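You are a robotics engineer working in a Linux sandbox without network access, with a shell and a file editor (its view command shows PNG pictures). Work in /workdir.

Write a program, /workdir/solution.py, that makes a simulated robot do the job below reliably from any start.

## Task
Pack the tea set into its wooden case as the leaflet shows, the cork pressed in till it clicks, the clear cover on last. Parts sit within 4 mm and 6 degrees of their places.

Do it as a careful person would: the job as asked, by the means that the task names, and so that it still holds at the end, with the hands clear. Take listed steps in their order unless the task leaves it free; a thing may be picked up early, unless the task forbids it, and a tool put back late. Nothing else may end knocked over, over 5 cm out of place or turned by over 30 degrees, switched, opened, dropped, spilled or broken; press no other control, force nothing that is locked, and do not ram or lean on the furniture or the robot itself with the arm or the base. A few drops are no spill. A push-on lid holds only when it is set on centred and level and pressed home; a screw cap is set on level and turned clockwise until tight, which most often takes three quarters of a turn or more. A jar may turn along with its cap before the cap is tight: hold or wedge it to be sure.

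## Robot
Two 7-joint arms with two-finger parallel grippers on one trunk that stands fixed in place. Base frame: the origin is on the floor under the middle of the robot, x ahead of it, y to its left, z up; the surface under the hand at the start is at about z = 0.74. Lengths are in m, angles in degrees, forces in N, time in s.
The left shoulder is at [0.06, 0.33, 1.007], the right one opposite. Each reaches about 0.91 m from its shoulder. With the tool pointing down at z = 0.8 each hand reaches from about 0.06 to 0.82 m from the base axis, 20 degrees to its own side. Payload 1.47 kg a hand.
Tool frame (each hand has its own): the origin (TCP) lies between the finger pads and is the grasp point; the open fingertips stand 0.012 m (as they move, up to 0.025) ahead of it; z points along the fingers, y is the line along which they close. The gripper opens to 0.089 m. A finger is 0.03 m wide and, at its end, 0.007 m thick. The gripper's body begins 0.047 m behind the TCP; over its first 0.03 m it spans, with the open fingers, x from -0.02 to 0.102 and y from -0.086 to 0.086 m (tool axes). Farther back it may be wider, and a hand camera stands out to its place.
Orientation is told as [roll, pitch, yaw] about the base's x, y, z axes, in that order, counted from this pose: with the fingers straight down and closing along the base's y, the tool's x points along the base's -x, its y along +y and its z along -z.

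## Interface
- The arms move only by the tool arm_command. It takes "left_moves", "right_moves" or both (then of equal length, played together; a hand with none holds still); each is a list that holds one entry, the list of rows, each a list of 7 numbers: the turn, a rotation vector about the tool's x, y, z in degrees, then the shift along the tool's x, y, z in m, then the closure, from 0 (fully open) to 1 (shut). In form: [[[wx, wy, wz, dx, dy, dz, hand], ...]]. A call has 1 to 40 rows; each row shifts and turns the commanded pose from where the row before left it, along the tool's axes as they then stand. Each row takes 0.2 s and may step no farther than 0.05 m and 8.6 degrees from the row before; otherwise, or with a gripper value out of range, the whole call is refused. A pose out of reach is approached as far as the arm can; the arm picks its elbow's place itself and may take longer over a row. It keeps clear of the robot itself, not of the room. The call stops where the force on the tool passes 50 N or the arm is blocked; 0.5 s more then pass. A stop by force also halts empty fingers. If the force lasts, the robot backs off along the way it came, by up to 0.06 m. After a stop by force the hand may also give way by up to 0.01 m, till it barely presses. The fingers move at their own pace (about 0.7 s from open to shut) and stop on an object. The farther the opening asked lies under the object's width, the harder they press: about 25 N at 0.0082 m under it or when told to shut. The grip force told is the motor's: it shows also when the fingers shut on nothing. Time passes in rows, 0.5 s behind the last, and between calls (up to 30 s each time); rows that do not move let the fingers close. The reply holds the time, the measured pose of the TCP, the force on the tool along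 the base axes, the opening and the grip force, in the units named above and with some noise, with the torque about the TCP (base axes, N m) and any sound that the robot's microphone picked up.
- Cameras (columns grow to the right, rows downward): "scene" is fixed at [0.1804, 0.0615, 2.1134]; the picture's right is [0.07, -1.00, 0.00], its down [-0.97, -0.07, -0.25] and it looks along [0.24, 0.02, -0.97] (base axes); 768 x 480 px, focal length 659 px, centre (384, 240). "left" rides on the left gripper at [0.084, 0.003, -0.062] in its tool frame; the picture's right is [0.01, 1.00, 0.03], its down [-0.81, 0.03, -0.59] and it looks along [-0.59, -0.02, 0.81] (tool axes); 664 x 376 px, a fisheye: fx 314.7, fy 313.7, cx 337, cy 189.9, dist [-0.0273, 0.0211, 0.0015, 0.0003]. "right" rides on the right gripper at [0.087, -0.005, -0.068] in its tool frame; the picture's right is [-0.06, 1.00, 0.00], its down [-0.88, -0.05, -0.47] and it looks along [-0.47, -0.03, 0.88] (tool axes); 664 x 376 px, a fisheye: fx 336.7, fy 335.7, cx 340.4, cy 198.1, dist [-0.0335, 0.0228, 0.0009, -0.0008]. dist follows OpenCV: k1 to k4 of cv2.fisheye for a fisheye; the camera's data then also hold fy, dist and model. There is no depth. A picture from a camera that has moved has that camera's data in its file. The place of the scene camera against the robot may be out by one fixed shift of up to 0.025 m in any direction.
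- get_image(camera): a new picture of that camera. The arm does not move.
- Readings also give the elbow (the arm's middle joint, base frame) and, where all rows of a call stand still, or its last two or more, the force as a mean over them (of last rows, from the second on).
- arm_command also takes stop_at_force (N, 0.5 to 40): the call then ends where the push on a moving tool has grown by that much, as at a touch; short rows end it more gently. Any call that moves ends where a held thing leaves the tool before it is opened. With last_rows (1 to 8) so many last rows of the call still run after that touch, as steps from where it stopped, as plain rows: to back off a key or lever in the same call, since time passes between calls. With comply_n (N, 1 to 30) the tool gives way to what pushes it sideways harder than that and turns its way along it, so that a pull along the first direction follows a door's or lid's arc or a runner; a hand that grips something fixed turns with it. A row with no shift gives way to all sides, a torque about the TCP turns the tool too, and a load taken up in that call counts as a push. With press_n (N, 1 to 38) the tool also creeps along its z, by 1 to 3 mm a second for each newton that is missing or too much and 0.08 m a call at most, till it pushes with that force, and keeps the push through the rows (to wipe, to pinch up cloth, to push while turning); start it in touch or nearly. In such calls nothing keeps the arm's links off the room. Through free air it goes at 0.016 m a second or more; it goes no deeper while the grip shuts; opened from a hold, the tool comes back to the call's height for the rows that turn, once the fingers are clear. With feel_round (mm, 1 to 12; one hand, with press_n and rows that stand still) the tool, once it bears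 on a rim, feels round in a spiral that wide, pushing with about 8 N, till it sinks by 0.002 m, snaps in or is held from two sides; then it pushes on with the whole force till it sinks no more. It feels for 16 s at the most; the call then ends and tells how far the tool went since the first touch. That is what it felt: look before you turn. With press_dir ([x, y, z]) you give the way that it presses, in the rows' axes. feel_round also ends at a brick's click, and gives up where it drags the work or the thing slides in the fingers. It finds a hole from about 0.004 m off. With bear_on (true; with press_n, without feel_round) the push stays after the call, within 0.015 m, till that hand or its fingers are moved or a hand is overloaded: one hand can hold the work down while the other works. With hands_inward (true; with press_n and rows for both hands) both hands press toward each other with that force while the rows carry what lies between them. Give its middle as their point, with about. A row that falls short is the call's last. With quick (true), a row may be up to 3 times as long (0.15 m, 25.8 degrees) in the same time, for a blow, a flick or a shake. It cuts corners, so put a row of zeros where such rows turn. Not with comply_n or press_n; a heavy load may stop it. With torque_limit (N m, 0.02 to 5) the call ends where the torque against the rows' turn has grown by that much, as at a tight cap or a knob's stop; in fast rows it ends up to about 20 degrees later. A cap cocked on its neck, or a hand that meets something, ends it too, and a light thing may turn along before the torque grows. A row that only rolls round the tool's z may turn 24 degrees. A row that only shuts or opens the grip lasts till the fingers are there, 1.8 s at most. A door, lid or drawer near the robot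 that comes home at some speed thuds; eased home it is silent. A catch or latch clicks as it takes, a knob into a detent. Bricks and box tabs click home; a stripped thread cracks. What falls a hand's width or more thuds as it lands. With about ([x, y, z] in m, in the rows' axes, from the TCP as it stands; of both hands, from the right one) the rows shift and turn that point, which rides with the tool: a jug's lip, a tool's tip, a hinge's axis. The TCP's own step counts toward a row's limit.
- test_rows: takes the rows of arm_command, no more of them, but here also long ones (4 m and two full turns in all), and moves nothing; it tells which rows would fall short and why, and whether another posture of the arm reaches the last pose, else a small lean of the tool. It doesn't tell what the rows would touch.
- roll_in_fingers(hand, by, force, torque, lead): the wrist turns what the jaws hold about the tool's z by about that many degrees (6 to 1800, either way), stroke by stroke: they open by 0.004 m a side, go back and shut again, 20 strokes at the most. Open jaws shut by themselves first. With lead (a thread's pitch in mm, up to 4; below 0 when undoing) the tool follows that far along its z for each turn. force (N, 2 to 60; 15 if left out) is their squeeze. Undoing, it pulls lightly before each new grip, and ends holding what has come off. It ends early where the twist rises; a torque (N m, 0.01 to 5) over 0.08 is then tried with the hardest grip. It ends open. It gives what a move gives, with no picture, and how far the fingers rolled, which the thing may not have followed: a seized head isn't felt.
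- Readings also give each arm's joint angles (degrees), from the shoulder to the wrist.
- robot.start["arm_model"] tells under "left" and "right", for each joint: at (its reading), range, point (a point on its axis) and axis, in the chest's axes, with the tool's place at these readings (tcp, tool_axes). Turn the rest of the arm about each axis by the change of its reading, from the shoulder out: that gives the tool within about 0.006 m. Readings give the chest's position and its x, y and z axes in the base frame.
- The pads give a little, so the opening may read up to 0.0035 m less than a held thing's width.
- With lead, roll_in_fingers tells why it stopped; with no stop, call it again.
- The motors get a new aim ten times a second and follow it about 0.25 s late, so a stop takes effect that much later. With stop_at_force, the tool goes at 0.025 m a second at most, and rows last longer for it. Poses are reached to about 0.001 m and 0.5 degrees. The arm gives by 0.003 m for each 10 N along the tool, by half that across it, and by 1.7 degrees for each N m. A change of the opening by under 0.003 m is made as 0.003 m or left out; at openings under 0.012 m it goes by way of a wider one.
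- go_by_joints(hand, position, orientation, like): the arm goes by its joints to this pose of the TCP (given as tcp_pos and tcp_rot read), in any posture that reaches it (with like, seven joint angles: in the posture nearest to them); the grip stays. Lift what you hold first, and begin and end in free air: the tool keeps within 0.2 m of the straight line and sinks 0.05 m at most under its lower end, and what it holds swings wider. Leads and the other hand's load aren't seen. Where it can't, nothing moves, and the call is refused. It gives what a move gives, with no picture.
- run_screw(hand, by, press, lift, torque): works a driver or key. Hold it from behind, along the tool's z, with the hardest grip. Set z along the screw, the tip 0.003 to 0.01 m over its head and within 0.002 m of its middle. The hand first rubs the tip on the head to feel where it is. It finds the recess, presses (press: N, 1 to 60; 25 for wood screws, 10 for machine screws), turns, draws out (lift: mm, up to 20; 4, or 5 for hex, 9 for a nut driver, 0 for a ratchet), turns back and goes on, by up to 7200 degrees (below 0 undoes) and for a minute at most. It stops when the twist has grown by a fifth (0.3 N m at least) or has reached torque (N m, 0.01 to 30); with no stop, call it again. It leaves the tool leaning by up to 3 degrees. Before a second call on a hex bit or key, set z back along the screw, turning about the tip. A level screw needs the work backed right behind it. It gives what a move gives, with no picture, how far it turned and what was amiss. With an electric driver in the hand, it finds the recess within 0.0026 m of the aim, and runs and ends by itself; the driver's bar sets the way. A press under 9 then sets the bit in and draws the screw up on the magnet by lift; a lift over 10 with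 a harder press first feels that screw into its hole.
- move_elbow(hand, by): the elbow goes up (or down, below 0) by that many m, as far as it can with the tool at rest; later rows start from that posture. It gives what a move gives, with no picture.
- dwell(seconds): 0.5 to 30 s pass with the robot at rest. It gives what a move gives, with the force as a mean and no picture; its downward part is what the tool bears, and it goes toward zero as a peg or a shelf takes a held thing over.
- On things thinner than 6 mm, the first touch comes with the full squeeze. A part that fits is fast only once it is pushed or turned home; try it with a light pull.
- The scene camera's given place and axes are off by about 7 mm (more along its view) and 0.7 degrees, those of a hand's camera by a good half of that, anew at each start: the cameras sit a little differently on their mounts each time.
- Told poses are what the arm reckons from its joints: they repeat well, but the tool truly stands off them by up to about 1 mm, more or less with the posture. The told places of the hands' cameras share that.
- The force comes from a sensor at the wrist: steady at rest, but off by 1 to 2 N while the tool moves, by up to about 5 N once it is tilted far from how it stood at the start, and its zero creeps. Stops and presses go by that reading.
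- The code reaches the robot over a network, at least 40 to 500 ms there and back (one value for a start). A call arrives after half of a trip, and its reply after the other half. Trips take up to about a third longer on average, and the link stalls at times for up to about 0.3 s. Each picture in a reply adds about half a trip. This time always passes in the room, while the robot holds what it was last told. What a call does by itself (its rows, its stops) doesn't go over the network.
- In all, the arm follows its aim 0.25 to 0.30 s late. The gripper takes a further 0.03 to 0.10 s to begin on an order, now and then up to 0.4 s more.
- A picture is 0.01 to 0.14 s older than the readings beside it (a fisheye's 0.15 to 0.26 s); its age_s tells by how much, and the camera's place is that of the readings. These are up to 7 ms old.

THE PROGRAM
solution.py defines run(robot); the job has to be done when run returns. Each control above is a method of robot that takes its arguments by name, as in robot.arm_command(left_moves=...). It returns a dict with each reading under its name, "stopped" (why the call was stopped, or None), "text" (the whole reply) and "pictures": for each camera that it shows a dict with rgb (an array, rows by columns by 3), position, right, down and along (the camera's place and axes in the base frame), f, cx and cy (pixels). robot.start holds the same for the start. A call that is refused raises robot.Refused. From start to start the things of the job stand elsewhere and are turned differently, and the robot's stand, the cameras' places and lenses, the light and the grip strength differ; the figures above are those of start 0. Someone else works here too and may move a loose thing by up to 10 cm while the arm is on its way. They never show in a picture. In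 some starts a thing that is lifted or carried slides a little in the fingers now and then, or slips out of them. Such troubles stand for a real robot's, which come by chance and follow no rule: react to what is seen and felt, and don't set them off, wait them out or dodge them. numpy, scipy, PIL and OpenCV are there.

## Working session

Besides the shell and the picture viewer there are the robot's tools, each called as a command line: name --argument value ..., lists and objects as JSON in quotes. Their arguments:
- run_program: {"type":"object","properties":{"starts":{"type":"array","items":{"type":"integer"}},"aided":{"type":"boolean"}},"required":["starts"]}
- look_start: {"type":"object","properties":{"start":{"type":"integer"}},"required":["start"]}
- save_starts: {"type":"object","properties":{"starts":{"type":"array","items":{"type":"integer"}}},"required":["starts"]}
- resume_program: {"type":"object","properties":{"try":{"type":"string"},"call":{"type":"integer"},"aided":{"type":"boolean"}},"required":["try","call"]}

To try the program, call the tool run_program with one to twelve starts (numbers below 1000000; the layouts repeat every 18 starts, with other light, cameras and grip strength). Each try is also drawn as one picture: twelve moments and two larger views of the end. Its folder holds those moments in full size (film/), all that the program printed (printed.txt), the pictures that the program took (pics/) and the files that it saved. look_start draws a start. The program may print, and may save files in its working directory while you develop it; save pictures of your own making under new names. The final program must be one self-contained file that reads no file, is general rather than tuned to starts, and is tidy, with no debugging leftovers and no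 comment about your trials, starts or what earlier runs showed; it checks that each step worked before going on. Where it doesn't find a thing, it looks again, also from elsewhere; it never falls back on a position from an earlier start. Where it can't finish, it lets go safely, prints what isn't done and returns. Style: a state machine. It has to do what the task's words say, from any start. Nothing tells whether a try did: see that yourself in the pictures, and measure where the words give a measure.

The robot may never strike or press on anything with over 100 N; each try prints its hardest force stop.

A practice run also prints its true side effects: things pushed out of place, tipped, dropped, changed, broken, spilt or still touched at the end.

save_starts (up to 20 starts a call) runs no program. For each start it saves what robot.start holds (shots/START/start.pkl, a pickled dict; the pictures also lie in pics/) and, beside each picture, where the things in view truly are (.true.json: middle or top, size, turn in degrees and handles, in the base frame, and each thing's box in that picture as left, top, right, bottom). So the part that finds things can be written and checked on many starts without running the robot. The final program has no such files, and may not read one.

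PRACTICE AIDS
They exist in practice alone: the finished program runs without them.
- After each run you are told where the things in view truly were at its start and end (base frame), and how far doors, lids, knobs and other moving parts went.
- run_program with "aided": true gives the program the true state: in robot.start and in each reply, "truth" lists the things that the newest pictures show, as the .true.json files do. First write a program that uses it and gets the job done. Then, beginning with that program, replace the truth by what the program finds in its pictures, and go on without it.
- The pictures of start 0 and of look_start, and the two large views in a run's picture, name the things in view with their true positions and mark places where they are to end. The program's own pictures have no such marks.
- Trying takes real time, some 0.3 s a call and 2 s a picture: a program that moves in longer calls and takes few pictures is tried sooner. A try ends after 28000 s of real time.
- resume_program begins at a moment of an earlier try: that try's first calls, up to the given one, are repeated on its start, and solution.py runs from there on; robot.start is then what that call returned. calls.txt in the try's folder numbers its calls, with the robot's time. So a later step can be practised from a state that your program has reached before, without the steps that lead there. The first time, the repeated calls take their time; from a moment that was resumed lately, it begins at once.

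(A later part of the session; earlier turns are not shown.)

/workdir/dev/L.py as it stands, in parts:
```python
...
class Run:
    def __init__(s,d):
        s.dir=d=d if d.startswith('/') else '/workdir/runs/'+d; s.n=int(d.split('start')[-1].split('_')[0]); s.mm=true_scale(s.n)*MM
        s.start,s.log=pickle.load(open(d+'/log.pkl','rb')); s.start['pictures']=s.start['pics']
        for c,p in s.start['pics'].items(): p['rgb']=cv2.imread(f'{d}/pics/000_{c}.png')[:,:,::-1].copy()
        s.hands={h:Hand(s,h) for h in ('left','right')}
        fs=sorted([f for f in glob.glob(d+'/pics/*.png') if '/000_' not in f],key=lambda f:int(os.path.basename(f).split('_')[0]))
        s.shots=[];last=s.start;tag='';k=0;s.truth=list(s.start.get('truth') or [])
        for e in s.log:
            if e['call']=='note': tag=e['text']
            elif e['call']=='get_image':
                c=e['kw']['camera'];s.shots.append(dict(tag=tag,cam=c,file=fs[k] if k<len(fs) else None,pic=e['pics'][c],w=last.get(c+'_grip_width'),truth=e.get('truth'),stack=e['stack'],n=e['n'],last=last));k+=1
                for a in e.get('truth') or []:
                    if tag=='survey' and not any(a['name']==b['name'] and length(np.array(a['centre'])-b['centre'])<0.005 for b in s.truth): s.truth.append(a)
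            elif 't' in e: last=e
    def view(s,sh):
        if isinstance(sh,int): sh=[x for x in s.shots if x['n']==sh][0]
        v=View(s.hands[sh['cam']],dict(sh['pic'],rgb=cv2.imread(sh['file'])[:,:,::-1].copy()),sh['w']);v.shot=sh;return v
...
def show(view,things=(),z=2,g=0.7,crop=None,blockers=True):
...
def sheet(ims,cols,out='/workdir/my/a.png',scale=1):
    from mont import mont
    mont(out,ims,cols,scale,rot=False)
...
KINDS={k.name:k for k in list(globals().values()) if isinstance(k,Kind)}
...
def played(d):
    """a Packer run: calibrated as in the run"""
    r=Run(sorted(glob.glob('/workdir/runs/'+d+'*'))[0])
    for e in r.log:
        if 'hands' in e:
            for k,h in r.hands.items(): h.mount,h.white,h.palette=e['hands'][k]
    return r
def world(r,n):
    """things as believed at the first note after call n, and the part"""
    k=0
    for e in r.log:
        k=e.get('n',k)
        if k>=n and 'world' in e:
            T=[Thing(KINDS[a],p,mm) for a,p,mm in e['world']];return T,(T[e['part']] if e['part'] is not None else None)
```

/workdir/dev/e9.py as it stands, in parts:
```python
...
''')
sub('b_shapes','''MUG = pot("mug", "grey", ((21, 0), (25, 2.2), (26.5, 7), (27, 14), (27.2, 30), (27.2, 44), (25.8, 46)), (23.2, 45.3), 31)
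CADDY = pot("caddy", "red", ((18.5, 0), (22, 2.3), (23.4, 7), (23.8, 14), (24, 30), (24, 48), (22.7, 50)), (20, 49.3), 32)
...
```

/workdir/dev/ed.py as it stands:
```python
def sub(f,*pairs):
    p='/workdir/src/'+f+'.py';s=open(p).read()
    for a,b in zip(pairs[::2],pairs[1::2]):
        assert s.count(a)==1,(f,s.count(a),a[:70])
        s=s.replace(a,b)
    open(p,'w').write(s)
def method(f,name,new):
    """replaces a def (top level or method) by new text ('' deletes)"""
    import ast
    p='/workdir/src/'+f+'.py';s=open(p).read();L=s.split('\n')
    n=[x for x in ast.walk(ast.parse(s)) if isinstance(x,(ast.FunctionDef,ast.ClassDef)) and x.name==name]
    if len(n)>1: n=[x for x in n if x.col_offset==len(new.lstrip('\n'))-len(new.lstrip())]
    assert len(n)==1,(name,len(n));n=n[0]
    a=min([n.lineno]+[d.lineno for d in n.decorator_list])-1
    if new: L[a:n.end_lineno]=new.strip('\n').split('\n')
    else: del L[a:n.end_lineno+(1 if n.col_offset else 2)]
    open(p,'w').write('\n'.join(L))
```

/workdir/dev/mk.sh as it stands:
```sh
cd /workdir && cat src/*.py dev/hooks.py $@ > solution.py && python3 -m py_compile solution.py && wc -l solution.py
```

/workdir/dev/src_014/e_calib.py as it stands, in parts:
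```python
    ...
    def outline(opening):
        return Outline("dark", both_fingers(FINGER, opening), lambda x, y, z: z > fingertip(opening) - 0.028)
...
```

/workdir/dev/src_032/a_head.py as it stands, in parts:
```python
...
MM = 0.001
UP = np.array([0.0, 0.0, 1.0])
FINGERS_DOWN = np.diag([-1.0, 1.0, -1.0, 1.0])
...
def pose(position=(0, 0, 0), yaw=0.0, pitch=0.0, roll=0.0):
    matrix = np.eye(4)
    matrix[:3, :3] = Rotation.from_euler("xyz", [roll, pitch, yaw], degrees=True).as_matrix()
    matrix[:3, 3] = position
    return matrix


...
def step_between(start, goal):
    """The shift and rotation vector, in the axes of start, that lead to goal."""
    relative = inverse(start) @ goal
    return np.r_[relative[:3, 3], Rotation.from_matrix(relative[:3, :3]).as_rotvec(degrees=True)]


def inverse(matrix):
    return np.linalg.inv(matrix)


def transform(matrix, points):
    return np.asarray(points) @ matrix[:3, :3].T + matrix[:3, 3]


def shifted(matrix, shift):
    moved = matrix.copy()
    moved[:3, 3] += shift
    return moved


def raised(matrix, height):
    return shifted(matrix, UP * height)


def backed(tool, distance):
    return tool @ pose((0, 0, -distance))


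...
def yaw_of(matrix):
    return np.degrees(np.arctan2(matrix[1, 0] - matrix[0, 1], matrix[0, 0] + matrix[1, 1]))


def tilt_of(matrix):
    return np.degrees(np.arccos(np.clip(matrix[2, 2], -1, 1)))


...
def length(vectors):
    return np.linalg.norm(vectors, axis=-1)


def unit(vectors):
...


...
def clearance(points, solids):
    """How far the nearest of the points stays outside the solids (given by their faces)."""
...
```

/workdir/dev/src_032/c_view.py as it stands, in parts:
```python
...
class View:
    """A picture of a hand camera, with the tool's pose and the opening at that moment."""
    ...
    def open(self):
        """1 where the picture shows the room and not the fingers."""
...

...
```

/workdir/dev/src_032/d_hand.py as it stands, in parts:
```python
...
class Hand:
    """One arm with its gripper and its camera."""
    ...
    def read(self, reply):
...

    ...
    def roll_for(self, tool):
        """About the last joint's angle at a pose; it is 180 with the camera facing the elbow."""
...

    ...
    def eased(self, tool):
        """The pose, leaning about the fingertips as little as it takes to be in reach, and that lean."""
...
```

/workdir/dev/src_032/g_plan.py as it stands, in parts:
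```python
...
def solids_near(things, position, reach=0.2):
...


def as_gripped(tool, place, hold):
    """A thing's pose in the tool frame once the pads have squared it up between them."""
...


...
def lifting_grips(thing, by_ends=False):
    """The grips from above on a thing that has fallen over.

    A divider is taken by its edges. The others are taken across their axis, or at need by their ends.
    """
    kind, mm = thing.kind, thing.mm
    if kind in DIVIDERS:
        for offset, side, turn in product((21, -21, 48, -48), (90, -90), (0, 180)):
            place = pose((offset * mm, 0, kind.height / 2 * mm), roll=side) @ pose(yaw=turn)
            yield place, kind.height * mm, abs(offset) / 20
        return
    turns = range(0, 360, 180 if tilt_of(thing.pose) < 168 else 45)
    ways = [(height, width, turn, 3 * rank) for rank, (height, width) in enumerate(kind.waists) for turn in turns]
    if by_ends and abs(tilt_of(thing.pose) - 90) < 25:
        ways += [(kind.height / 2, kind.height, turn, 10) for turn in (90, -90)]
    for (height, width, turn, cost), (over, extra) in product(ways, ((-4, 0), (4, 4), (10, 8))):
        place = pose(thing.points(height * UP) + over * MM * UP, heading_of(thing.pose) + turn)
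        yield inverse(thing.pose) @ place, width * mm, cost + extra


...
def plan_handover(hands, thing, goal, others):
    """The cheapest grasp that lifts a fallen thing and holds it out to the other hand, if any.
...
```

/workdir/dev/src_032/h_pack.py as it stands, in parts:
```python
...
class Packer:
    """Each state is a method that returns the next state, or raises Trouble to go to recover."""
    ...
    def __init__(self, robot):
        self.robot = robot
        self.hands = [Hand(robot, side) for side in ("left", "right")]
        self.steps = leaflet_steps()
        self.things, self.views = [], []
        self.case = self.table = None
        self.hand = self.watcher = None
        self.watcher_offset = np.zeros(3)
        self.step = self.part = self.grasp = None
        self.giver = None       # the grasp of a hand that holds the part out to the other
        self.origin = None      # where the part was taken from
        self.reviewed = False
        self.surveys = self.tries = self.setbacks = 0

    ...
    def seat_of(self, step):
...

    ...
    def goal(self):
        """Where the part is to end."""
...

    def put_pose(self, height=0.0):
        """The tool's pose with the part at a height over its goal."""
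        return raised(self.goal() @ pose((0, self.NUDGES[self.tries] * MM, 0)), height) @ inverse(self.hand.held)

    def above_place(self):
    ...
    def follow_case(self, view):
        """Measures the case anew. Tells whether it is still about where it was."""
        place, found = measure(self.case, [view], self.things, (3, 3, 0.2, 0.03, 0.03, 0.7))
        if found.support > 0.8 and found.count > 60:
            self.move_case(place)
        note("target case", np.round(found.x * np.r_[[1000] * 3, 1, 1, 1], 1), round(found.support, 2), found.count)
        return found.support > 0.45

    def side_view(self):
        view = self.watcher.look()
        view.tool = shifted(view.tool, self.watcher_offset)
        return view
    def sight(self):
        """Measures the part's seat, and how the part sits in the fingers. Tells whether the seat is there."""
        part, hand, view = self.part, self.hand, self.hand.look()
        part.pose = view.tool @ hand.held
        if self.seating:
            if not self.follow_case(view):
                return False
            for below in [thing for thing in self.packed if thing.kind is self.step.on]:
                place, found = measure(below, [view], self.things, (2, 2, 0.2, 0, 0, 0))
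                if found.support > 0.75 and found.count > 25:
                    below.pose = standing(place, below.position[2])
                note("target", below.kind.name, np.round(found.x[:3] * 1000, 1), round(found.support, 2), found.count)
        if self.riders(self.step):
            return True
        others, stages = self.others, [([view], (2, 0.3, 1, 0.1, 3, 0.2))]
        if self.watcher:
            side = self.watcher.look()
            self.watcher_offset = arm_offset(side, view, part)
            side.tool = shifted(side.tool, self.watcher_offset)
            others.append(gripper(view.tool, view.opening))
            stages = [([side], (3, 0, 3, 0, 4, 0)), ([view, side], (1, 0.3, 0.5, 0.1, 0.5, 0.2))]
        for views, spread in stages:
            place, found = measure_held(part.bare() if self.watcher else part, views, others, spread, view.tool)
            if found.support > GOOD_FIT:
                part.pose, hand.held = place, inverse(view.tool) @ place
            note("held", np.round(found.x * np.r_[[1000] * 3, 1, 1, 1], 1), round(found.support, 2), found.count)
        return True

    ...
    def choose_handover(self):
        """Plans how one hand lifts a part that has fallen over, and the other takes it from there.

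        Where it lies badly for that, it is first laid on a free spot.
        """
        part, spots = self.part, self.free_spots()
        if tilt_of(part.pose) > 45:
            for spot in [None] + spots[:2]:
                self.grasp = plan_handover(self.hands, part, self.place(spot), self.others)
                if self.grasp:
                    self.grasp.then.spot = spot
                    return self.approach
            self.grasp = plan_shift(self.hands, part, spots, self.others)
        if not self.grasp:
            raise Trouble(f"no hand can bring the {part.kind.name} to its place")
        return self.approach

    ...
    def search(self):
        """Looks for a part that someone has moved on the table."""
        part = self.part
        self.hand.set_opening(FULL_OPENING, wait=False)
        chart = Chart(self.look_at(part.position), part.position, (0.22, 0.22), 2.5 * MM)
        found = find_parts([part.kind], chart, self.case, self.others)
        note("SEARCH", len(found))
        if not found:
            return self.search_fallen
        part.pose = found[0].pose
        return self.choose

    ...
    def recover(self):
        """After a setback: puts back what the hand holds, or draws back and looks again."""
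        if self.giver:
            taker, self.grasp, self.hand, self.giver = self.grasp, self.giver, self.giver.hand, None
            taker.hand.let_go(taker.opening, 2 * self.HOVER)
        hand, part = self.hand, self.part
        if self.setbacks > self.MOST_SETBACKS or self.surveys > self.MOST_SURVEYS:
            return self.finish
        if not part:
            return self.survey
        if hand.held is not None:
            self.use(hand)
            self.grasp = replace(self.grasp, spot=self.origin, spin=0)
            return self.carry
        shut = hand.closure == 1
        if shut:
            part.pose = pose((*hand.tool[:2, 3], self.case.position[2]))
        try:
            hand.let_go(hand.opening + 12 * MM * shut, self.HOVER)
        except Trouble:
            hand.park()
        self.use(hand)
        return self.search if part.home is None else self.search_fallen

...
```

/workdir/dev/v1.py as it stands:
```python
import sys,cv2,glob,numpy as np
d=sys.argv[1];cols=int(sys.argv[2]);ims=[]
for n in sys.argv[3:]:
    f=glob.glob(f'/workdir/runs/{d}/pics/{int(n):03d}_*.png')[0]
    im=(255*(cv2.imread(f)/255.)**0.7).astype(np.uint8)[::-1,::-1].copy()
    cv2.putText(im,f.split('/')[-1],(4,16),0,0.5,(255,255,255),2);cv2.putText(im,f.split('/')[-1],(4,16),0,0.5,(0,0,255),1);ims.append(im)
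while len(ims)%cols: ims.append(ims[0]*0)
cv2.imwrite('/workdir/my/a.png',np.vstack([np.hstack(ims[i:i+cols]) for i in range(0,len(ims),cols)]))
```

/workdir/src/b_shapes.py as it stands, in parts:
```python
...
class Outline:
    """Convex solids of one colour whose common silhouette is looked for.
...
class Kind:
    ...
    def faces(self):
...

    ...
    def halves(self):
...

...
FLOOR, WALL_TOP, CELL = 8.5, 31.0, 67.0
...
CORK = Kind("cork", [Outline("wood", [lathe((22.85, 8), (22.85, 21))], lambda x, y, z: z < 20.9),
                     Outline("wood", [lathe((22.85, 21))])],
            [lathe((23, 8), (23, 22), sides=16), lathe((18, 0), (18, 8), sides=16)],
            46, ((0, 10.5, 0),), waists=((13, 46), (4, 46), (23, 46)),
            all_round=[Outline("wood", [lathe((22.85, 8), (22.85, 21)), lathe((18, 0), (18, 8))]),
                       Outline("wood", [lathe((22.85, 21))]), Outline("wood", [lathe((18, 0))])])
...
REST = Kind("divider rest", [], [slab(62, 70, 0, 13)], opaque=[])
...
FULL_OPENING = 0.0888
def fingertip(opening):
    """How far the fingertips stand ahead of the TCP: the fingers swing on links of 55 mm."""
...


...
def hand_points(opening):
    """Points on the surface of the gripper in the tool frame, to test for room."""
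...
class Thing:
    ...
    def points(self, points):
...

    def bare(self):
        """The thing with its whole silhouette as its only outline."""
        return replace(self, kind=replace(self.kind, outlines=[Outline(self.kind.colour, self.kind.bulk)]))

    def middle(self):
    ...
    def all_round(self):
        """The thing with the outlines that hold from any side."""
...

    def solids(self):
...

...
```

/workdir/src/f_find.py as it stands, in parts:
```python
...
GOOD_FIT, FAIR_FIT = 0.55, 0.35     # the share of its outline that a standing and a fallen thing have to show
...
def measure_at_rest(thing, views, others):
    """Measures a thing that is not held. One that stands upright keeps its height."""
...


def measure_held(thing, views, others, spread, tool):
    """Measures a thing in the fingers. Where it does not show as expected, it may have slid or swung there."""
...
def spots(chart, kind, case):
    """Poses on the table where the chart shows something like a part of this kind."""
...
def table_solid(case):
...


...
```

```bash
cd /workdir/dev; grep -n "bare()\|NUDGES\|\.held = \|\.held, " ../src/*.py | cut -c1-170; sed -n 60,215p ../src/d_hand.py
```

```text
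../src/d_hand.py:24:        self.held = None        # the pose, in the tool frame, of the part that it holds
../src/d_hand.py:97:                self.held = None
../src/d_hand.py:175:        self.held = None
../src/h_pack.py:31:    NUDGES = (0, 0, 0.7, -0.7, 1.3, -1.3, 2, -2)    # mm to the side, for each try at a seat
../src/h_pack.py:108:            points = np.r_[points, transform(scaled(hand.held, self.part.mm), self.part.kind.skin)]
../src/h_pack.py:168:        return raised(self.goal() @ pose((0, self.NUDGES[self.tries] * MM, 0)), height) @ inverse(self.hand.held)
../src/h_pack.py:214:            place, found = measure_held(part.bare() if self.watcher else part, views, others, spread, view.tool)
../src/h_pack.py:216:                part.pose, hand.held = place, inverse(view.tool) @ place
../src/h_pack.py:419:        hand.held, hand.clicked = as_gripped(hand.tool, part.pose, grasp.hold), False
../src/h_pack.py:471:        if self.tries + 1 == len(self.NUDGES):
../src/h_pack.py:610:            hand.held = None
        return np.degrees(np.arctan2(y, x))

    def slack(self, tool):
        """How far the arm is from being stretched, and from being folded, at a pose."""
        arm = self.arm(tool)
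        along = arm @ tool[:3, 2]
        span = np.hypot(length(arm - along * tool[:3, 2]) - self.wrist_aside, along)
        return self.stretch - 0.005 - span, span - 0.155

    def eased(self, tool):
        """The pose, leaning about the fingertips as little as it takes to be in reach, and that lean."""
        stretched, folded = self.slack(tool)
        if min(stretched, folded) >= 0:
            return tool, 0.0
        axis = tool[:3, :3].T @ unit(np.cross(tool[:3, 3] - self.shoulder, UP)) * (1 if stretched < 0 else -1)
        tips = pose((0, 0, 0.02))
        for lean in np.arange(0.5, 40, 0.5):
            leaning = tool @ tips @ motion(np.r_[0, 0, 0, lean * axis]) @ inverse(tips)
            if min(self.slack(leaning)) >= 0:
                return leaning, lean
        return tool, np.inf

    def play(self, poses, **options):
        """Moves through the poses, one a row. Returns why it stopped early, or None."""
        while poses:
            rows = []
            for goal in poses[:40]:
                step = step_between(self.aim, goal)
                rows.append([float(value) for value in (*step[3:], *step[:3], self.closure)])
                self.aim = goal
            reply = self.robot.arm_command(**{f"{self.side}_moves": [rows]}, **options)
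            self.read(reply)
            self.clicked |= any(sound in reply["text"] for sound in ("snap", "click"))
            lag = step_between(self.aim, self.tool)
            astray = reply["stopped"] or length(lag[:3]) > 2 * MM or length(lag[3:]) > 1
            self.aim = self.tool if astray else self.aim @ motion((0.5 if options else 0.2) * lag)
            if self.held is not None and ("left the tool" in reply["text"] or self.opening < 2 * MM):
                self.held = None
                raise Trouble("the part slipped out of the fingers")
            if reply["stopped"]:
                return reply["stopped"]
            poses = self.through(poses[40:])
        return None

    def between(self, start, goal, shift=ROW_SHIFT):
        """Poses on the straight way from start to goal, a row apart."""
        step = step_between(start, goal)
        count = int(np.ceil(max(length(step[:3]) / shift, length(step[3:]) / self.ROW_TURN, 1e-6)))
        return [start @ motion(step * k / count) for k in range(1, count + 1)]

    def through(self, stations, shift=ROW_SHIFT):
        legs = zip([self.aim] + stations, stations)
        return [tool for start, goal in legs for tool in self.between(start, goal, shift)]

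    def go(self, *stations, shift=ROW_SHIFT):
        """Moves through free air on straight lines and comes to rest."""
        for way in (stations, stations[-1:]):
            stopped = self.play(self.through([*way, way[-1]], shift))
            miss = step_between(way[-1], self.tool)
            if stopped:
                raise Trouble(f"the {self.side} arm met something on its way")
            if length(miss[:3]) < 3 * MM and length(miss[3:]) < 2:
                return
        raise Trouble(f"the {self.side} arm does not reach")

    def feel(self, goal, force, shift):
        """Moves toward goal until it is there or touches something. Tells whether it touched."""
        return self.play(self.through([goal], shift), stop_at_force=force) is not None

    def push(self, most):
        """Bears down on what the fingers touch until it clicks, and comes back the same way.

        Under load the arm bends outward; each step makes up for that, so that nothing is shoved aside.
        """
        rest, way = self.force, np.zeros(3)
        down = -UP - 0.35 * unit((self.tool[:3, 3] - self.shoulder) * (1, 1, 0))
        while not self.clicked and self.force[2] - rest[2] < most and length(way) < 0.06:
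            step = (3 * down + 0.4 * (self.force - rest) * (1, 1, 0)) * MM
            if self.play([shifted(self.aim, step)]):
                return
            way += step
            note("push", np.round(way / MM, 1), np.round(self.tool[:3, 3] / MM, 1), self.force, self.clicked)
        self.play(self.through([shifted(self.aim, -way)], 3 * MM))

    def arc(self, goal, z):
        """Poses at height z that swing round the shoulder, the way that the last joint allows."""
        def spread_out(tool, roll):
            upright = tool @ FINGERS_DOWN
            direction, distance = self.bearing(tool[:3, 3])
            yaw = yaw_of(upright)
            lean = step_between(pose(tool[:3, 3], yaw), upright)[3:]
            expected = direction + roll - 180
            return np.r_[direction, distance, expected + wrapped(yaw - expected), lean]

        start, end = spread_out(self.aim, self.roll), spread_out(goal, self.roll_for(goal))
        change = np.abs(end - start)
        way = np.hypot(np.radians(change[0]) * max(start[1], end[1]), change[1])
        count = int(max(way / self.ROW_SHIFT, length(change[2:]) / self.ROW_TURN) * 1.05) + 2
        poses = []
        for direction, distance, yaw, *lean in np.linspace(start, end, count):
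            position = self.position_at(direction, distance, z)
            poses.append(self.eased(pose(position, yaw) @ motion((0, 0, 0, *lean)) @ FINGERS_DOWN)[0])
        return poses

    def travel(self, goal, z):
        """Goes to height z, swings over to the goal and goes to its height."""
        self.go(*self.arc(goal, z), self.eased(goal)[0])

    def set_opening(self, opening, wait=True):
        self.closure = float(np.clip(1 - opening / FULL_OPENING, 0, 1))
        if wait:
            self.play([self.aim] * 2)

    def let_go(self, opening, distance):
        """Opens the fingers and draws them back."""
        self.held = None
        self.set_opening(opening)
        self.go(self.eased(backed(self.aim, distance))[0], shift=0.015)

    def facing(self, position, pitch=0.0):
        """A pose with the camera on the robot's side, turned as little as the last joint allows."""
        yaw = min(0.0, self.bearing(np.asarray(position))[0] - 20)
        return pose(position, yaw, pitch) @ FINGERS_DOWN

    def is_at(self, goal):
        return length(goal[:3, 3] - self.tool[:3, 3]) < 0.02

    def park(self):
        """Moves out of the way and untwists the upper arm, which winds up over many moves."""
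        goal = self.facing(self.shoulder + (0.24, 0.14 * np.sign(self.shoulder[1]), 0.03))
        with suppress(Trouble):
            if not self.is_at(goal):
                self.travel(goal, goal[2, 3])
        if self.twist > 25 or not self.is_at(goal):
            like = np.array([self.swing_sense * self.bearing(goal[:3, 3])[0], -40, 0, 140, 0, 80,
                             self.roll_sense * self.roll_for(goal)])
            with suppress(self.robot.Refused):
                self.read(self.robot.go_by_joints(hand=self.side, position=goal[:3, 3].tolist(), like=like.tolist(),
                                                  orientation=[0, 0, float(yaw_of(goal @ FINGERS_DOWN))]))
                self.aim = self.tool
        if not self.is_at(goal):
            raise Trouble(f"the {self.side} arm does not get out of the way")
```

```bash
cd /workdir/dev; cat > n6.py <<'E'
import L
from L import *
L.note=lambda *a,**k:0
r=played('034_start89');T,p=world(r,68)
i,e=[(i,e) for i,e in enumerate(r.log) if e['call']=='note' and e['text']=='check fallen'][0]
V=[r.view(x['n']) for x in r.log[:i] if x['call']=='get_image'][-3:]
T=[Thing(KINDS[a],q,mm) for a,q,mm in e['world']];p=T[e['part']];O=[t for t in T if t is not p];H=list(r.hands.values())
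def why(grips):
    S=solids_near(O,p.position)
    for h,(place,w,c) in product(H,grips):
        hold=backed(place@FINGERS_DOWN,fingertip(w));tool,lean=h.eased(p.pose@hold);pts=transform(tool,hand_points(w+.008))
        near=min([(clearance(pts,t.solids()),t.kind.name) for t in O]+[(clearance(pts,[table_solid(T[0])]),'table')])
        if tool[2,2]<0: print(h.side,(place[:3,3]*1000).round(),'lean %.0f askew %.0f roll %.0f room %.1f %s'%(lean,abs(step_between(p.pose@hold,tool)[3]),h.roll_for(tool),near[0]*1000,near[1]))
if __name__=='__main__':
    for t in O:
        if t.kind.outlines and length(t.position-p.position)<.2: P,f=measure_at_rest(t,V,T);print(t.kind.name,round(f.support,2),f.count,f.x[:3]*1000)
    why(list(lifting_grips(p)))
E
python3 n6.py
```

```text
cup 0.9 141 [ 0.381  0.276 -0.494]
frog 0.85 207 [ 0.522 -0.513 -0.086]
cup 0.88 134 [ 0.405 -0.771 -0.244]
infuser 0.96 88 [-1.48   0.558 -0.194]
short divider 0.36 159 [ 0.062 -0.208 -0.045]
short divider 0.99 457 [ 0.005 -0.494 -0.457]
left [19.  0. 13.] lean 0 askew 0 roll 94 room -5.0 divider rest
left [19.  0. 13.] lean 0 askew 0 roll -86 room -5.0 divider rest
left [-19.   0.  13.] lean 0 askew 0 roll 90 room -5.0 divider rest
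left [-19.   0.  13.] lean 0 askew 0 roll -90 room -5.0 divider rest
left [44.  0. 13.] lean 0 askew 0 roll 96 room -5.1 divider rest
left [44.  0. 13.] lean 0 askew 0 roll -84 room -5.1 divider rest
left [-44.   0.  13.] lean 0 askew 0 roll 88 room -5.0 divider rest
left [-44.   0.  13.] lean 0 askew 0 roll -92 room -5.0 divider rest
right [19.  0. 13.] lean 0 askew 0 roll 30 room -5.0 divider rest
right [19.  0. 13.] lean 0 askew 0 roll -150 room -5.0 divider rest
right [-19.   0.  13.] lean 6 askew 2 roll 32 room -6.0 divider rest
right [-19.   0.  13.] lean 6 askew 2 roll -148 room -6.0 divider rest
right [44.  0. 13.] lean 0 askew 0 roll 31 room -5.1 divider rest
right [44.  0. 13.] lean 0 askew 0 roll -149 room -5.1 divider rest
right [-44.   0.  13.] lean 12 askew 4 roll 34 room -6.0 divider rest
right [-44.   0.  13.] lean 12 askew 4 roll -146 room -6.0 divider rest
```

```bash
cd /workdir/dev; python3 - <<'E'
from ed import *
sub('g_plan',
'''        for offset, side, turn in product((21, -21, 48, -48), (90, -90), (0, 180)):
            place = pose((offset * mm, 0, kind.height / 2 * mm), roll=side) @ pose(yaw=turn)
            yield place, kind.height * mm, abs(offset) / 20
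''','''        offsets = (21, 48, kind.halves[0] - 10, kind.halves[0])
        for offset, end, side, turn in product(offsets, (1, -1), (90, -90), (0, 180)):
            place = pose((end * offset * mm, 0, kind.height / 2 * mm), roll=side) @ pose(yaw=turn)
            yield place, kind.height * mm, offset / 20
''')
sub('b_shapes',
'''        """The thing with its whole silhouette as its only outline."""
        return replace(self, kind=replace(self.kind, outlines=[Outline(self.kind.colour, self.kind.bulk)]))
''','''        """The thing with its whole silhouette as its only outline; inner edges shift with the light."""
        return replace(self, kind=replace(self.kind, outlines=[replace(self.kind.outlines[0], where=None)]))
''')
sub('h_pack',
'''        part.pose = view.tool @ hand.held
        if self.seating:
''','''        part.pose = view.tool @ self.gripped
        if self.seating:
''',
'''            place, found = measure_held(part.bare() if self.watcher else part, views, others, spread, view.tool)
            if found.support > GOOD_FIT:
                part.pose, hand.held = place, inverse(view.tool) @ place
''','''            shape = part.bare() if self.watcher or part.kind is CORK else part
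            place, found = measure_held(shape, views, others, spread, view.tool)
            if found.support > GOOD_FIT:
                part.pose, hand.held = place, inverse(view.tool) @ place
''',
'''round(found.support, 2), found.count)
        return True
''','''round(found.support, 2), found.count)
        slide = step_between(self.gripped, hand.held)
        if self.watcher or length(slide[:3]) > 3 * MM or length(slide[3:]) > 4:
            self.gripped = hand.held
        return True
''',
'''        hand.held, hand.clicked = as_gripped(hand.tool, part.pose, grasp.hold), False
''','''        self.gripped = hand.held = as_gripped(hand.tool, part.pose, grasp.hold)
        hand.clicked = False
''',
'''        self.origin = None      # where the part was taken from
''','''        self.origin = None      # where the part was taken from
        self.gripped = None     # its pose in the tool frame when it was taken, or when it had last slid
''',
'''        """The tool's pose with the part at a height over its goal."""
        return raised(self.goal() @ pose((0, self.NUDGES[self.tries] * MM, 0)), height) @ inverse(self.hand.held)
''','''        """The tool's pose with the part at a height over its goal. Round parts are nudged along the pads."""
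        tool = raised(self.goal(), height) @ inverse(self.hand.held)
        aside = tool[:3, 0 if self.part.kind.grip_turn == 15 else 1]
        return shifted(tool, self.NUDGES[self.tries] * MM * unit(aside * (1, 1, 0)))
''')
E
cat > res.py <<'E'
"""python3 res.py RUN CALL LASTSTEP : writes dev/xr.py, a practice hook that goes on from the first TROUBLE after that call"""
from L import *
r=played(sys.argv[1]);n=0;homes={}
for e in r.log:
    n=e.get('n',n);side=e.get('side') or locals().get('side')
    if e['call']=='note' and e['text'].startswith('grip') and e['part'] not in homes: homes[e['part']]=e['world'][e['part']][1]
    if e['call']=='note' and e['text'].startswith('found'): first=e['world']
    if n>=int(sys.argv[2]) and e['call']=='note' and e['text'].startswith('TROUBLE'): break
print('resume at call',n,e['text'],side)
S=dict(world=e['world'],first=first,part=e['part'],homes=homes,side=side,hands={k:(h.told_mount,h.mount,h.white,h.palette) for k,h in r.hands.items()},last=int(sys.argv[3]))
open('xr.py','w').write(f'''_S = _pk.loads({pickle.dumps(S,2)!r})
_init = Hand.__init__
def _hinit(self, robot, side):
    class R: start = dict(_START, pictures=_START['pics'])
    _init(self, R, side); self.robot = robot; self.read(robot.start); self.aim = self.tool
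    self.told_mount, self.mount, self.white, self.palette = _S['hands'][side]
    self.closure = 1 if side == _S['side'] else 0.0
_START = _pk.loads({pickle.dumps(pickle.load(open(r.dir+'/log.pkl','rb'))[0],2)!r})
Hand.__init__ = _hinit
_survey = Packer.survey
def survey(self):
    Packer.survey = _survey; self.surveys = 1
    K = {{k.name: k for k in globals().values() if isinstance(k, Kind)}}
    self.things = T = [Thing(K[a], p, mm, _S['homes'].get(i)) for i, (a, p, mm) in enumerate(_S['world'])]
    self.case, self.part = T[0], T[_S['part']]
    self.table = faces(np.concatenate([Thing(K[a], p, mm).points(K[a].corners)[:, :2] for a, p, mm in _S['first']]))
    self.hand = [h for h in self.hands if h.side == _S['side']][0]
    for s in self.steps:
        for t in T:
            if t.kind is s.kind and t is not self.part and length(t.position - self.seat_of(s)[:3, 3]) < 0.006: s.thing, s.done = t, True
    self.step = next(s for s in self.steps if not s.done); self.step.attempts = 1
    for s in self.steps[_S['last'] + 1:]: s.done = True
    return self.recover
Packer.survey = survey
''')
E
python3 res.py 034_start89 59 2; sed -n 58,62p ../runs/034_start89/calls.txt; python3 - <<'E'
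from n6 import *
case=T[0];g=plan_handover(H,p,case.pose@pose((0,0,FLOOR*case.mm)),O);print(g and (g.hand.side,g.cost,g.hold[:3,3]))
E
sh mk.sh dev/xr.py
```

```text
resume at call 60 TROUBLE carry the part slipped out of the fingers left
58 160.3 s arm_command
59 162.2 s arm_command
60 163.9 s arm_command
61 165.7 s arm_command
62 167.8 s arm_command
('left', np.float64(6.806207447049234), array([-0.081,  0.025,  0.013]))
2113 solution.py
```

resume_program --try "034_start89" --call 60

```text
start 89: the program ran to its end; ended at 551 s after 156 calls; force stops 0; side effects: none; picture: runs/035_start89/film.png
truly, at the start (base frame, m): long divider middle [0.487, 0.163, 0.767], turned -104.0 degrees; short divider middle [0.423, 0.175, 0.767], turned 71.0 degrees; short divider middle [0.478, 0.163, 0.767], turned 71.0 degrees; small blue cup middle [0.416, 0.275, 0.768], turned -80.0 degrees; small blue cup middle [0.298, -0.174, 0.768], turned 81.0 degrees; small blue cup middle [0.362, 0.072, 0.768], turned -81.0 degrees; white brewing mug middle [0.591, -0.073, 0.77], turned -33.0 degrees; steel infuser middle [0.596, 0.093, 0.767], turned -148.0 degrees; white mug lid middle [0.603, -0.216, 0.763], turned 120.0 degrees; small red caddy middle [0.347, -0.292, 0.772], turned -17.0 degrees; tea frog middle [0.296, 0.178, 0.774], turned -3.0 degrees; clear cover middle [0.607, -0.423, 0.801], turned 76.0 degrees; cork stopper middle [0.51, -0.23, 0.759], turned -163.0 degrees; divider rest middle [0.462, 0.162, 0.755], turned -109.0 degrees; tea set case middle [0.468, -0.073, 0.763], turned -91.0 degrees; leaflet middle [0.786, -0.109, 0.881], turned -92.0 degrees
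truly, at the end (base frame, m): long divider middle [0.466, -0.071, 0.77], turned 89.0 degrees; short divider middle [0.465, -0.102, 0.77], turned -1.0 degrees; short divider middle [0.477, 0.163, 0.761], turned 71.0 degrees; small blue cup middle [0.416, 0.275, 0.768], turned -80.0 degrees; small blue cup middle [0.298, -0.174, 0.768], turned 81.0 degrees; small blue cup middle [0.362, 0.072, 0.768], turned -81.0 degrees; white brewing mug middle [0.591, -0.073, 0.77], turned -33.0 degrees; steel infuser middle [0.596, 0.093, 0.767], turned -148.0 degrees; white mug lid middle [0.603, -0.216, 0.763], turned 120.0 degrees; small red caddy middle [0.347, -0.292, 0.772], turned -17.0 degrees; tea frog middle [0.296, 0.178, 0.774], turned -3.0 degrees; clear cover middle [0.607, -0.423, 0.801], turned 76.0 degrees; cork stopper middle [0.51, -0.23, 0.759], turned -163.0 degrees; green mailer left inner wall middle [0.371, -0.716, 0.75], turned to -0.0 degrees (shut 90.0, open 0.0); tea brick middle [0.505, -0.681, 0.757], turned -28.0 degrees; green mailer left wall top middle [0.37, -0.752, 0.75], turned to -0.0 degrees (shut 90.0, open 0.0)
truly, parts that move: green mailer left inner wall turns from 90 (shut) to 0 (open) degrees: -0 at the start, -0 to -0 on the way, -0 at the end; green mailer left wall top turns from 90 (shut) to 0 (open) degrees: -0 at the start, -0 to -0 on the way, -0 at the end
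Setback in pick: the part slipped out of the fingers.
Setback in locate: the short divider is not where it was.
Setback in choose_handover: no hand can bring the short divider to its place.
Setback in choose_handover: no hand can bring the short divider to its place.
Setback in locate: the short divider is not where it was.
Setback in choose_handover: no hand can bring the short divider to its place.
Setback in choose_handover: no hand can bring the short divider to its place.
Not done: short divider.
```

```bash
cd /workdir/dev; python3 lg.py 035_start89 'TROUB|plan|grip|FALL|gaps|hand|check' | cut -c1-110 | head -44; ls ../runs/035_start89/pics | grep png | tail -5 | tr '\n' ' '; python3 v1.py 035_start89 2 $(ls ../runs/035_start89/pics | grep png | tail -3 | cut -c1-3)
```

```text
== 035_start89
8 gaps 0.05450940028391256 0.5909584066225881  
8 gaps 0.010638464814078877 -0.5909584066225883  
8 FALLEN True 0.84 long divider 
8 check fallen  
8 plan long divider inf  
8 state choose_handover long divider  
16 grip 28.2 [0.4 -0.3 0.5]  
22 grip 5.2 [0.3 0.8 1.8]  
42 state check long divider  
44 check [-0.3 -0.6 -0.1 0 0 -0.1] 0.95 283  
44 plan short divider 2.7  
52 grip 5.2 [0.1 -0.1 0.5]  
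53 STOP 5 (left hand): the held thing left the tool; the commanded pose is now the pick  
53 TROUBLE pick the part slipped out of the fingers short divider 
61 gaps 0.04987184620517071 0.9997922171660523  
61 gaps 0.008066258084463393 -0.9997922171660523  
61 FALLEN True 0.83 short divider 
61 check fallen  
61 plan short divider 2.7  
68 grip 5.2 [0 -0.2 0.3]  
84 state check short divider  
86 check [0.1 -0.3 -0.7 0 0 0.2] 0.93 188  
86 plan short divider 2.6  
89 TROUBLE locate the short divider is not where it was short divider 
103 gaps 0.7043943690191781 0.4034567292008008  
103 gaps 0.01509326009121246 -0.4034567292008009  
103 FALLEN True 0.91 short divider 
103 check fallen  
103 plan short divider inf  
103 state choose_handover short divider  
103 TROUBLE choose_handover no hand can bring the short divider to its place short divider 
118 gaps 0.7064743640416501 0.3992732304091299  
118 gaps 0.01959849438562231 -0.39927323040913  
118 FALLEN True 0.91 short divider 
118 check fallen  
118 plan short divider inf  
118 state choose_handover short divider  
118 TROUBLE choose_handover no hand can bring the short divider to its place short divider 
127 plan short divider 13.8  
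130 TROUBLE locate the short divider is not where it was short divider 
139 plan short divider inf  
139 state choose_handover short divider  
139 TROUBLE choose_handover no hand can bring the short divider to its place short divider 
237_right.png 242_right.png 245_right.png 251_right.png 254_right.png 
```

View /workdir/my/a.png

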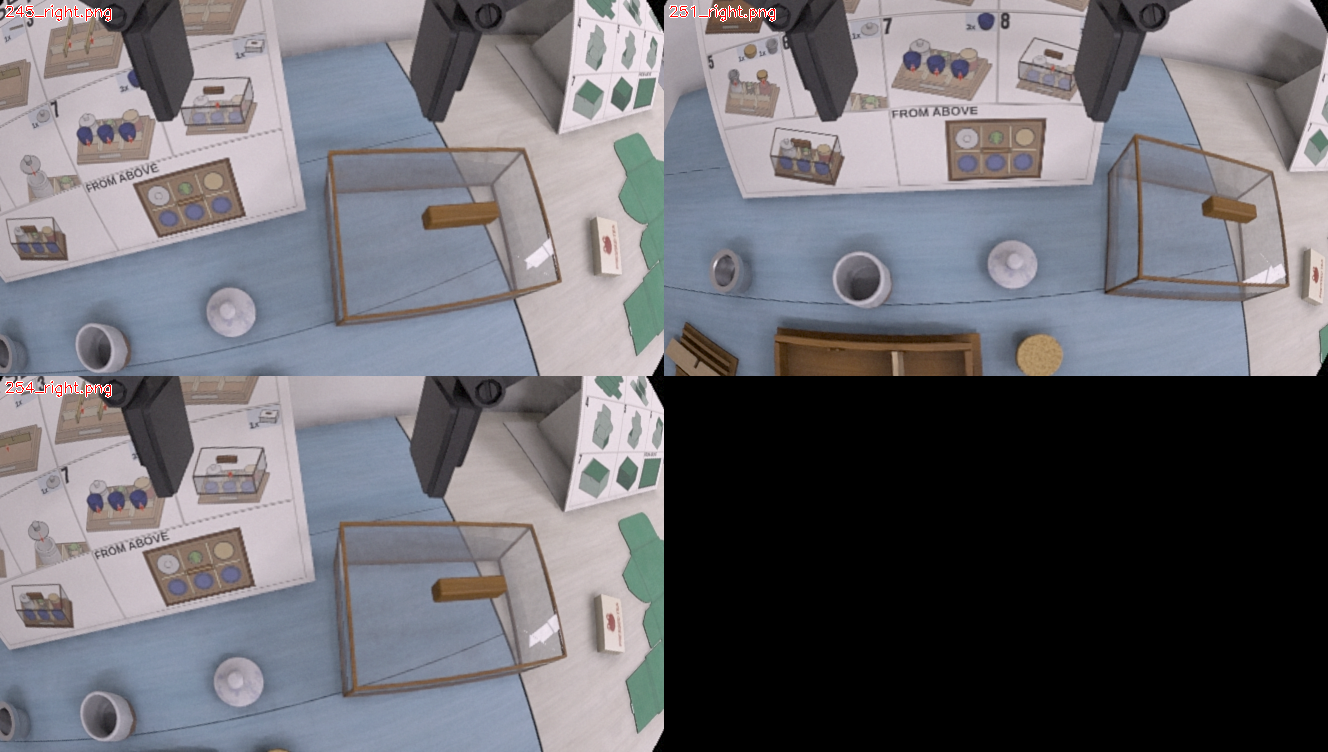

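```bash
cd /workdir/dev; cat > n7.py <<'E'
import L
from L import *
L.note=lambda *a,**k:0
d='/workdir/runs/035_start89';s,log=pickle.load(open(d+'/log.pkl','rb'));r=played('034_start89');n=0
fs=sorted(glob.glob(d+'/pics/*.png'));G=[e for e in log if e['call']=='get_image'];fs=fs[-len(G):]
V={e['n']:View(r.hands[e['kw']['camera']],dict(e['pics'][e['kw']['camera']],rgb=cv2.imread(f)[:,:,::-1].copy()),FULL_OPENING) for e,f in zip(G,fs)}
r.log=log;H=list(r.hands.values())
for e in log:
    n=e.get('n',n)
    if e['call']=='note' and e['text']=='check fallen' and n==103: T=[Thing(KINDS[a],q,mm) for a,q,mm in e['world']];p=T[e['part']];O=[t for t in T if t is not p]
    if __name__=='__main__' and e['call']=='note' and n>=118 and e['text'].startswith('state') and e.get('part') is not None: P=e['world'][e['part']][1];print(n,e['text'],P[:3,3],round(yaw_of(P)),round(tilt_of(P)))
if __name__=='__main__':
    rest=[t for t in T if t.kind is REST][0];rest=replace(rest,kind=replace(REST,outlines=[Outline('tan',REST.bulk)]))
    print([k for k in V if k>89])
    sheet([show(V[k],[p.all_round(),rest],z=2,crop=(520,480)) for k in V if 97<=k<=103],3)
E
python3 n7.py; python3 -c "
import json
for x in json.load(open('/workdir/shots/89/pics/000_scene.true.json'))['things']:
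    if 'rest' in x['name']: print(x)"
```

```text
118 state choose short divider [0.487 0.158 0.756] -109 66
118 state choose_stopover short divider [0.487 0.158 0.756] -109 66
118 state choose_handover short divider [0.487 0.158 0.756] -109 66
118 state recover short divider [0.487 0.158 0.756] -109 66
120 state search short divider [0.487 0.158 0.756] -109 66
127 state choose short divider [ 0.688 -0.016  0.754] 71 0
127 state choose_stopover short divider [ 0.688 -0.016  0.754] 71 0
127 state approach short divider [ 0.688 -0.016  0.754] 71 0
129 state locate short divider [ 0.688 -0.016  0.754] 71 0
130 state recover short divider [ 0.688 -0.016  0.754] 71 0
132 state search short divider [ 0.688 -0.016  0.754] 71 0
139 state choose short divider [ 0.758 -0.225  0.754] 88 0
139 state choose_stopover short divider [ 0.758 -0.225  0.754] 88 0
139 state choose_handover short divider [ 0.758 -0.225  0.754] 88 0
139 state recover short divider [ 0.758 -0.225  0.754] 88 0
141 state search short divider [ 0.758 -0.225  0.754] 88 0
147 state choose short divider [ 0.715 -0.217  0.754] 89 0
147 state choose_stopover short divider [ 0.715 -0.217  0.754] 89 0
147 state choose_handover short divider [ 0.715 -0.217  0.754] 89 0
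147 state recover short divider [ 0.715 -0.217  0.754] 89 0
149 state search short divider [ 0.715 -0.217  0.754] 89 0
155 state choose short divider [ 0.751 -0.203  0.754] 88 0
155 state finish short divider [ 0.751 -0.203  0.754] 88 0
[94, 97, 99, 101, 103, 109, 112, 114, 116, 118, 124, 127, 130, 136, 139, 144, 147, 152, 155]
{'name': 'divider rest', 'centre': [0.462, 0.162, 0.755], 'size': [0.102, 0.115, 0.013], 'yaw': -109.0, 'tilt': 0, 'foot_top_z': [0.748, 0.761], 'box': [252, 230, 316, 290]}
```

View /workdir/my/a.png

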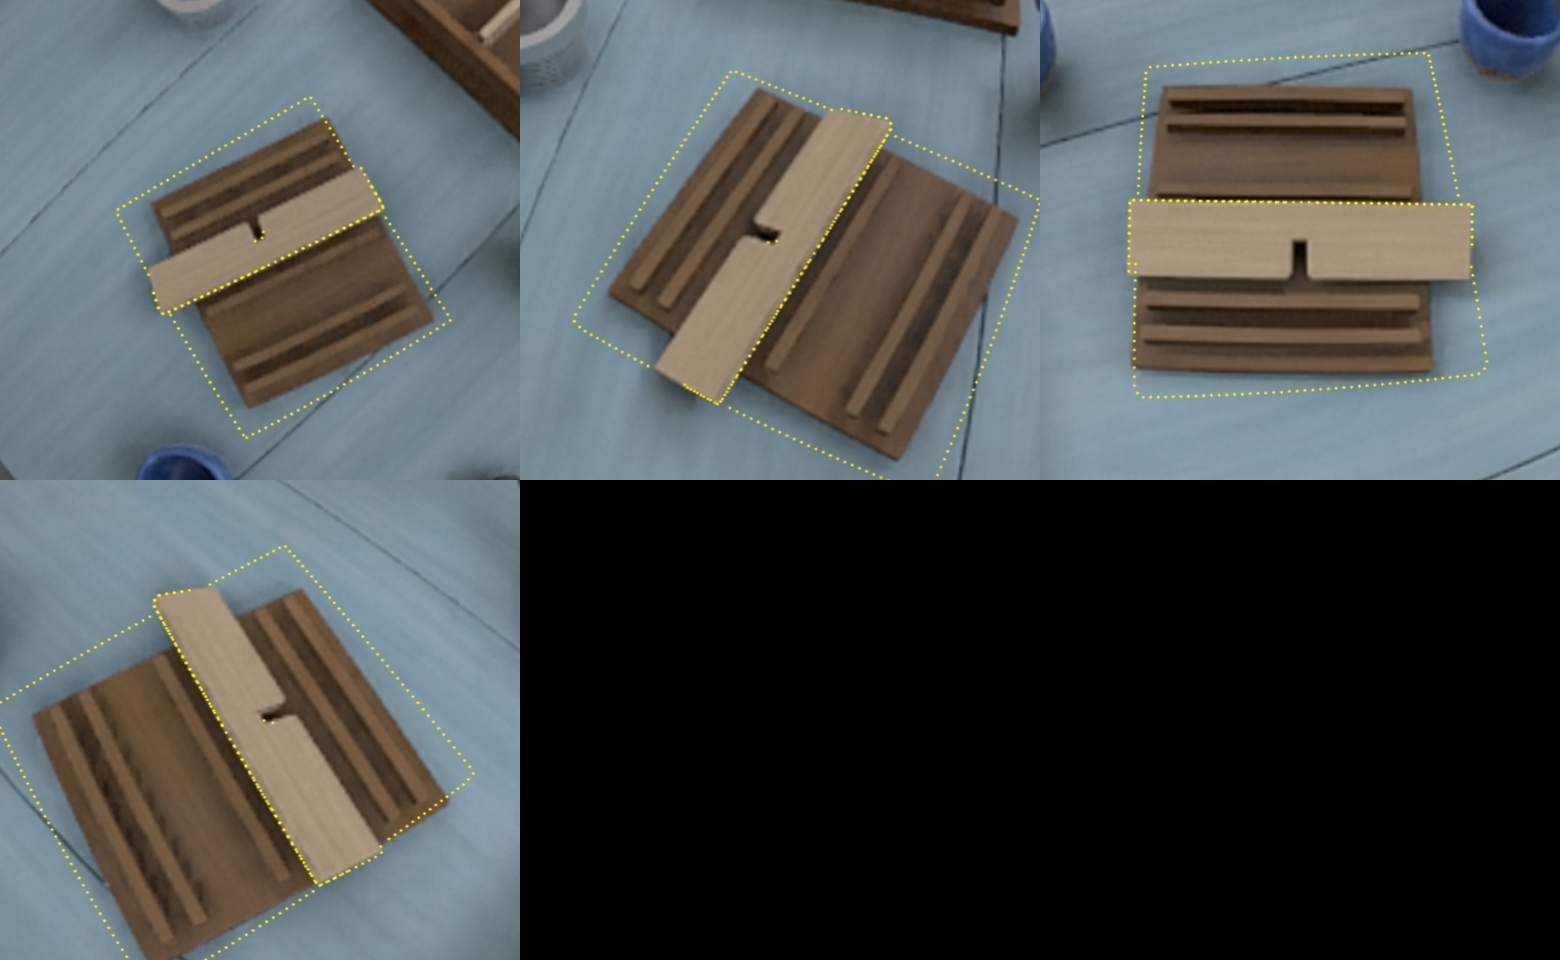

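```bash
cd /workdir/dev; python3 - <<'E'
from ed import *
sub('g_plan',
'''        for offset, end, side, turn in product(offsets, (1, -1), (90, -90), (0, 180)):
            place = pose((end * offset * mm, 0, kind.height / 2 * mm), roll=side) @ pose(yaw=turn)
            yield place, kind.height * mm, offset / 20
''','''        face, half = -90 * np.sign(thing.pose[2, 1]), kind.height / 2 * mm
        for offset, end, skew, turn in product(offsets, (1, -1), (0, 12, -12, 24, -24), (0, 180)):
            deeper = pose(-UP * half * np.sin(np.radians(abs(skew))), turn)
            yield pose((end * offset * mm, 0, half), roll=face + skew) @ deeper, 2 * half, offset / 20 + abs(skew) / 3
''')
sub('h_pack',
'''        Where it lies badly for that, it is first laid on a free spot.
''','''        At need the fingers go between the rails of the divider rest, or first lay the part on a free spot.
''',
'''            for spot in [None] + spots[:2]:
                self.grasp = plan_handover(self.hands, part, self.place(spot), self.others)
''','''            without_rest = [thing for thing in self.others if thing.kind is not REST]
            for others, spot in product((self.others, without_rest), [None] + spots[:2]):
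                self.grasp = plan_handover(self.hands, part, self.place(spot), others)
''',
'''        if not found:
            return self.search_fallen
''','''        if not found or length(found[0].position - part.position) > 0.14:
            return self.search_fallen
''',
'''self.search if part.home is None else self.search_fallen''','''self.search if part.home is None and part.upright else self.search_fallen''')
E
python3 - <<'E'
from n7 import *
case=T[0];goal=case.pose@pose((-33.5*case.mm,0,FLOOR*case.mm),90)
for O2 in (O,[t for t in O if t.kind is not REST]):
    t=time.time();g=plan_handover(H,p,goal,O2);print(g and (g.hand.side,g.cost,g.hold[:3,3],tilt_of(p.pose@g.hold@FINGERS_DOWN)),time.time()-t)
E
grep -n "def search(" -A14 ../src/h_pack.py; sh mk.sh dev/xr.py
```

```text
None 0.13242554664611816
('left', np.float64(3.9792999899319943), array([-0.019,  0.025,  0.013]), np.float64(23.795390857545488)) 0.39859557151794434
363:    def search(self):
364-        """Looks for a part that someone has moved on the table."""
365-        part = self.part
366-        self.hand.set_opening(FULL_OPENING, wait=False)
367-        chart = Chart(self.look_at(part.position), part.position, (0.22, 0.22), 2.5 * MM)
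368-        found = find_parts([part.kind], chart, self.case, self.others)
369-        note("SEARCH", len(found))
370-        if not found or length(found[0].position - part.position) > 0.14:
371-            return self.search_fallen
372-        part.pose = found[0].pose
373-        return self.choose
374-
375-    def search_fallen(self):
376-        """Looks from three sides for a part that may lie anywhere and any way up."""
377-        part, hand = self.part, self.hand
2115 solution.py
```

resume_program --try "034_start89" --call 60

```text
start 89: the program ran to its end; ended at 596 s after 183 calls; force stops 0; side effects: none; picture: runs/036_start89/film.png
truly, at the start (base frame, m): long divider middle [0.487, 0.163, 0.767], turned -104.0 degrees; short divider middle [0.423, 0.175, 0.767], turned 71.0 degrees; short divider middle [0.478, 0.163, 0.767], turned 71.0 degrees; small blue cup middle [0.416, 0.275, 0.768], turned -80.0 degrees; small blue cup middle [0.298, -0.174, 0.768], turned 81.0 degrees; small blue cup middle [0.362, 0.072, 0.768], turned -81.0 degrees; white brewing mug middle [0.591, -0.073, 0.77], turned -33.0 degrees; steel infuser middle [0.596, 0.093, 0.767], turned -148.0 degrees; white mug lid middle [0.603, -0.216, 0.763], turned 120.0 degrees; small red caddy middle [0.347, -0.292, 0.772], turned -17.0 degrees; tea frog middle [0.296, 0.178, 0.774], turned -3.0 degrees; clear cover middle [0.607, -0.423, 0.801], turned 76.0 degrees; cork stopper middle [0.51, -0.23, 0.759], turned -163.0 degrees; divider rest middle [0.462, 0.162, 0.755], turned -109.0 degrees; tea set case middle [0.468, -0.073, 0.763], turned -91.0 degrees; leaflet middle [0.786, -0.109, 0.881], turned -92.0 degrees
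truly, at the end (base frame, m): long divider middle [0.467, -0.074, 0.77], turned -91.0 degrees; short divider middle [0.466, -0.105, 0.77], turned -1.0 degrees; short divider middle [0.445, 0.174, 0.76], turned 73.0 degrees; small blue cup middle [0.416, 0.275, 0.768], turned -80.0 degrees; small blue cup middle [0.298, -0.174, 0.768], turned 81.0 degrees; small blue cup middle [0.362, 0.072, 0.768], turned -81.0 degrees; white brewing mug middle [0.591, -0.073, 0.77], turned -33.0 degrees; steel infuser middle [0.596, 0.093, 0.767], turned -148.0 degrees; white mug lid middle [0.603, -0.216, 0.763], turned 120.0 degrees; small red caddy middle [0.347, -0.292, 0.772], turned -17.0 degrees; tea frog middle [0.296, 0.178, 0.774], turned -3.0 degrees; clear cover middle [0.607, -0.423, 0.801], turned 76.0 degrees; cork stopper middle [0.51, -0.23, 0.759], turned -163.0 degrees; green mailer left inner wall middle [0.371, -0.716, 0.75], turned to -0.0 degrees (shut 90.0, open 0.0); tea brick middle [0.505, -0.681, 0.757], turned -28.0 degrees; green mailer left wall top middle [0.37, -0.752, 0.75], turned to -0.0 degrees (shut 90.0, open 0.0)
truly, parts that move: green mailer left inner wall turns from 90 (shut) to 0 (open) degrees: -0 at the start, -0 to -0 on the way, -0 at the end; green mailer left wall top turns from 90 (shut) to 0 (open) degrees: -0 at the start, -0 to -0 on the way, -0 at the end
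Setback in locate: the long divider is not where it was.
Setback in locate: the short divider is not where it was.
Setback in pick: the fingers missed the short divider.
Setback in pick: the fingers missed the short divider.
Setback in pick: the fingers missed the short divider.
Setback in pick: the fingers missed the short divider.
Setback in pick: the fingers missed the short divider.
Not done: short divider.
```

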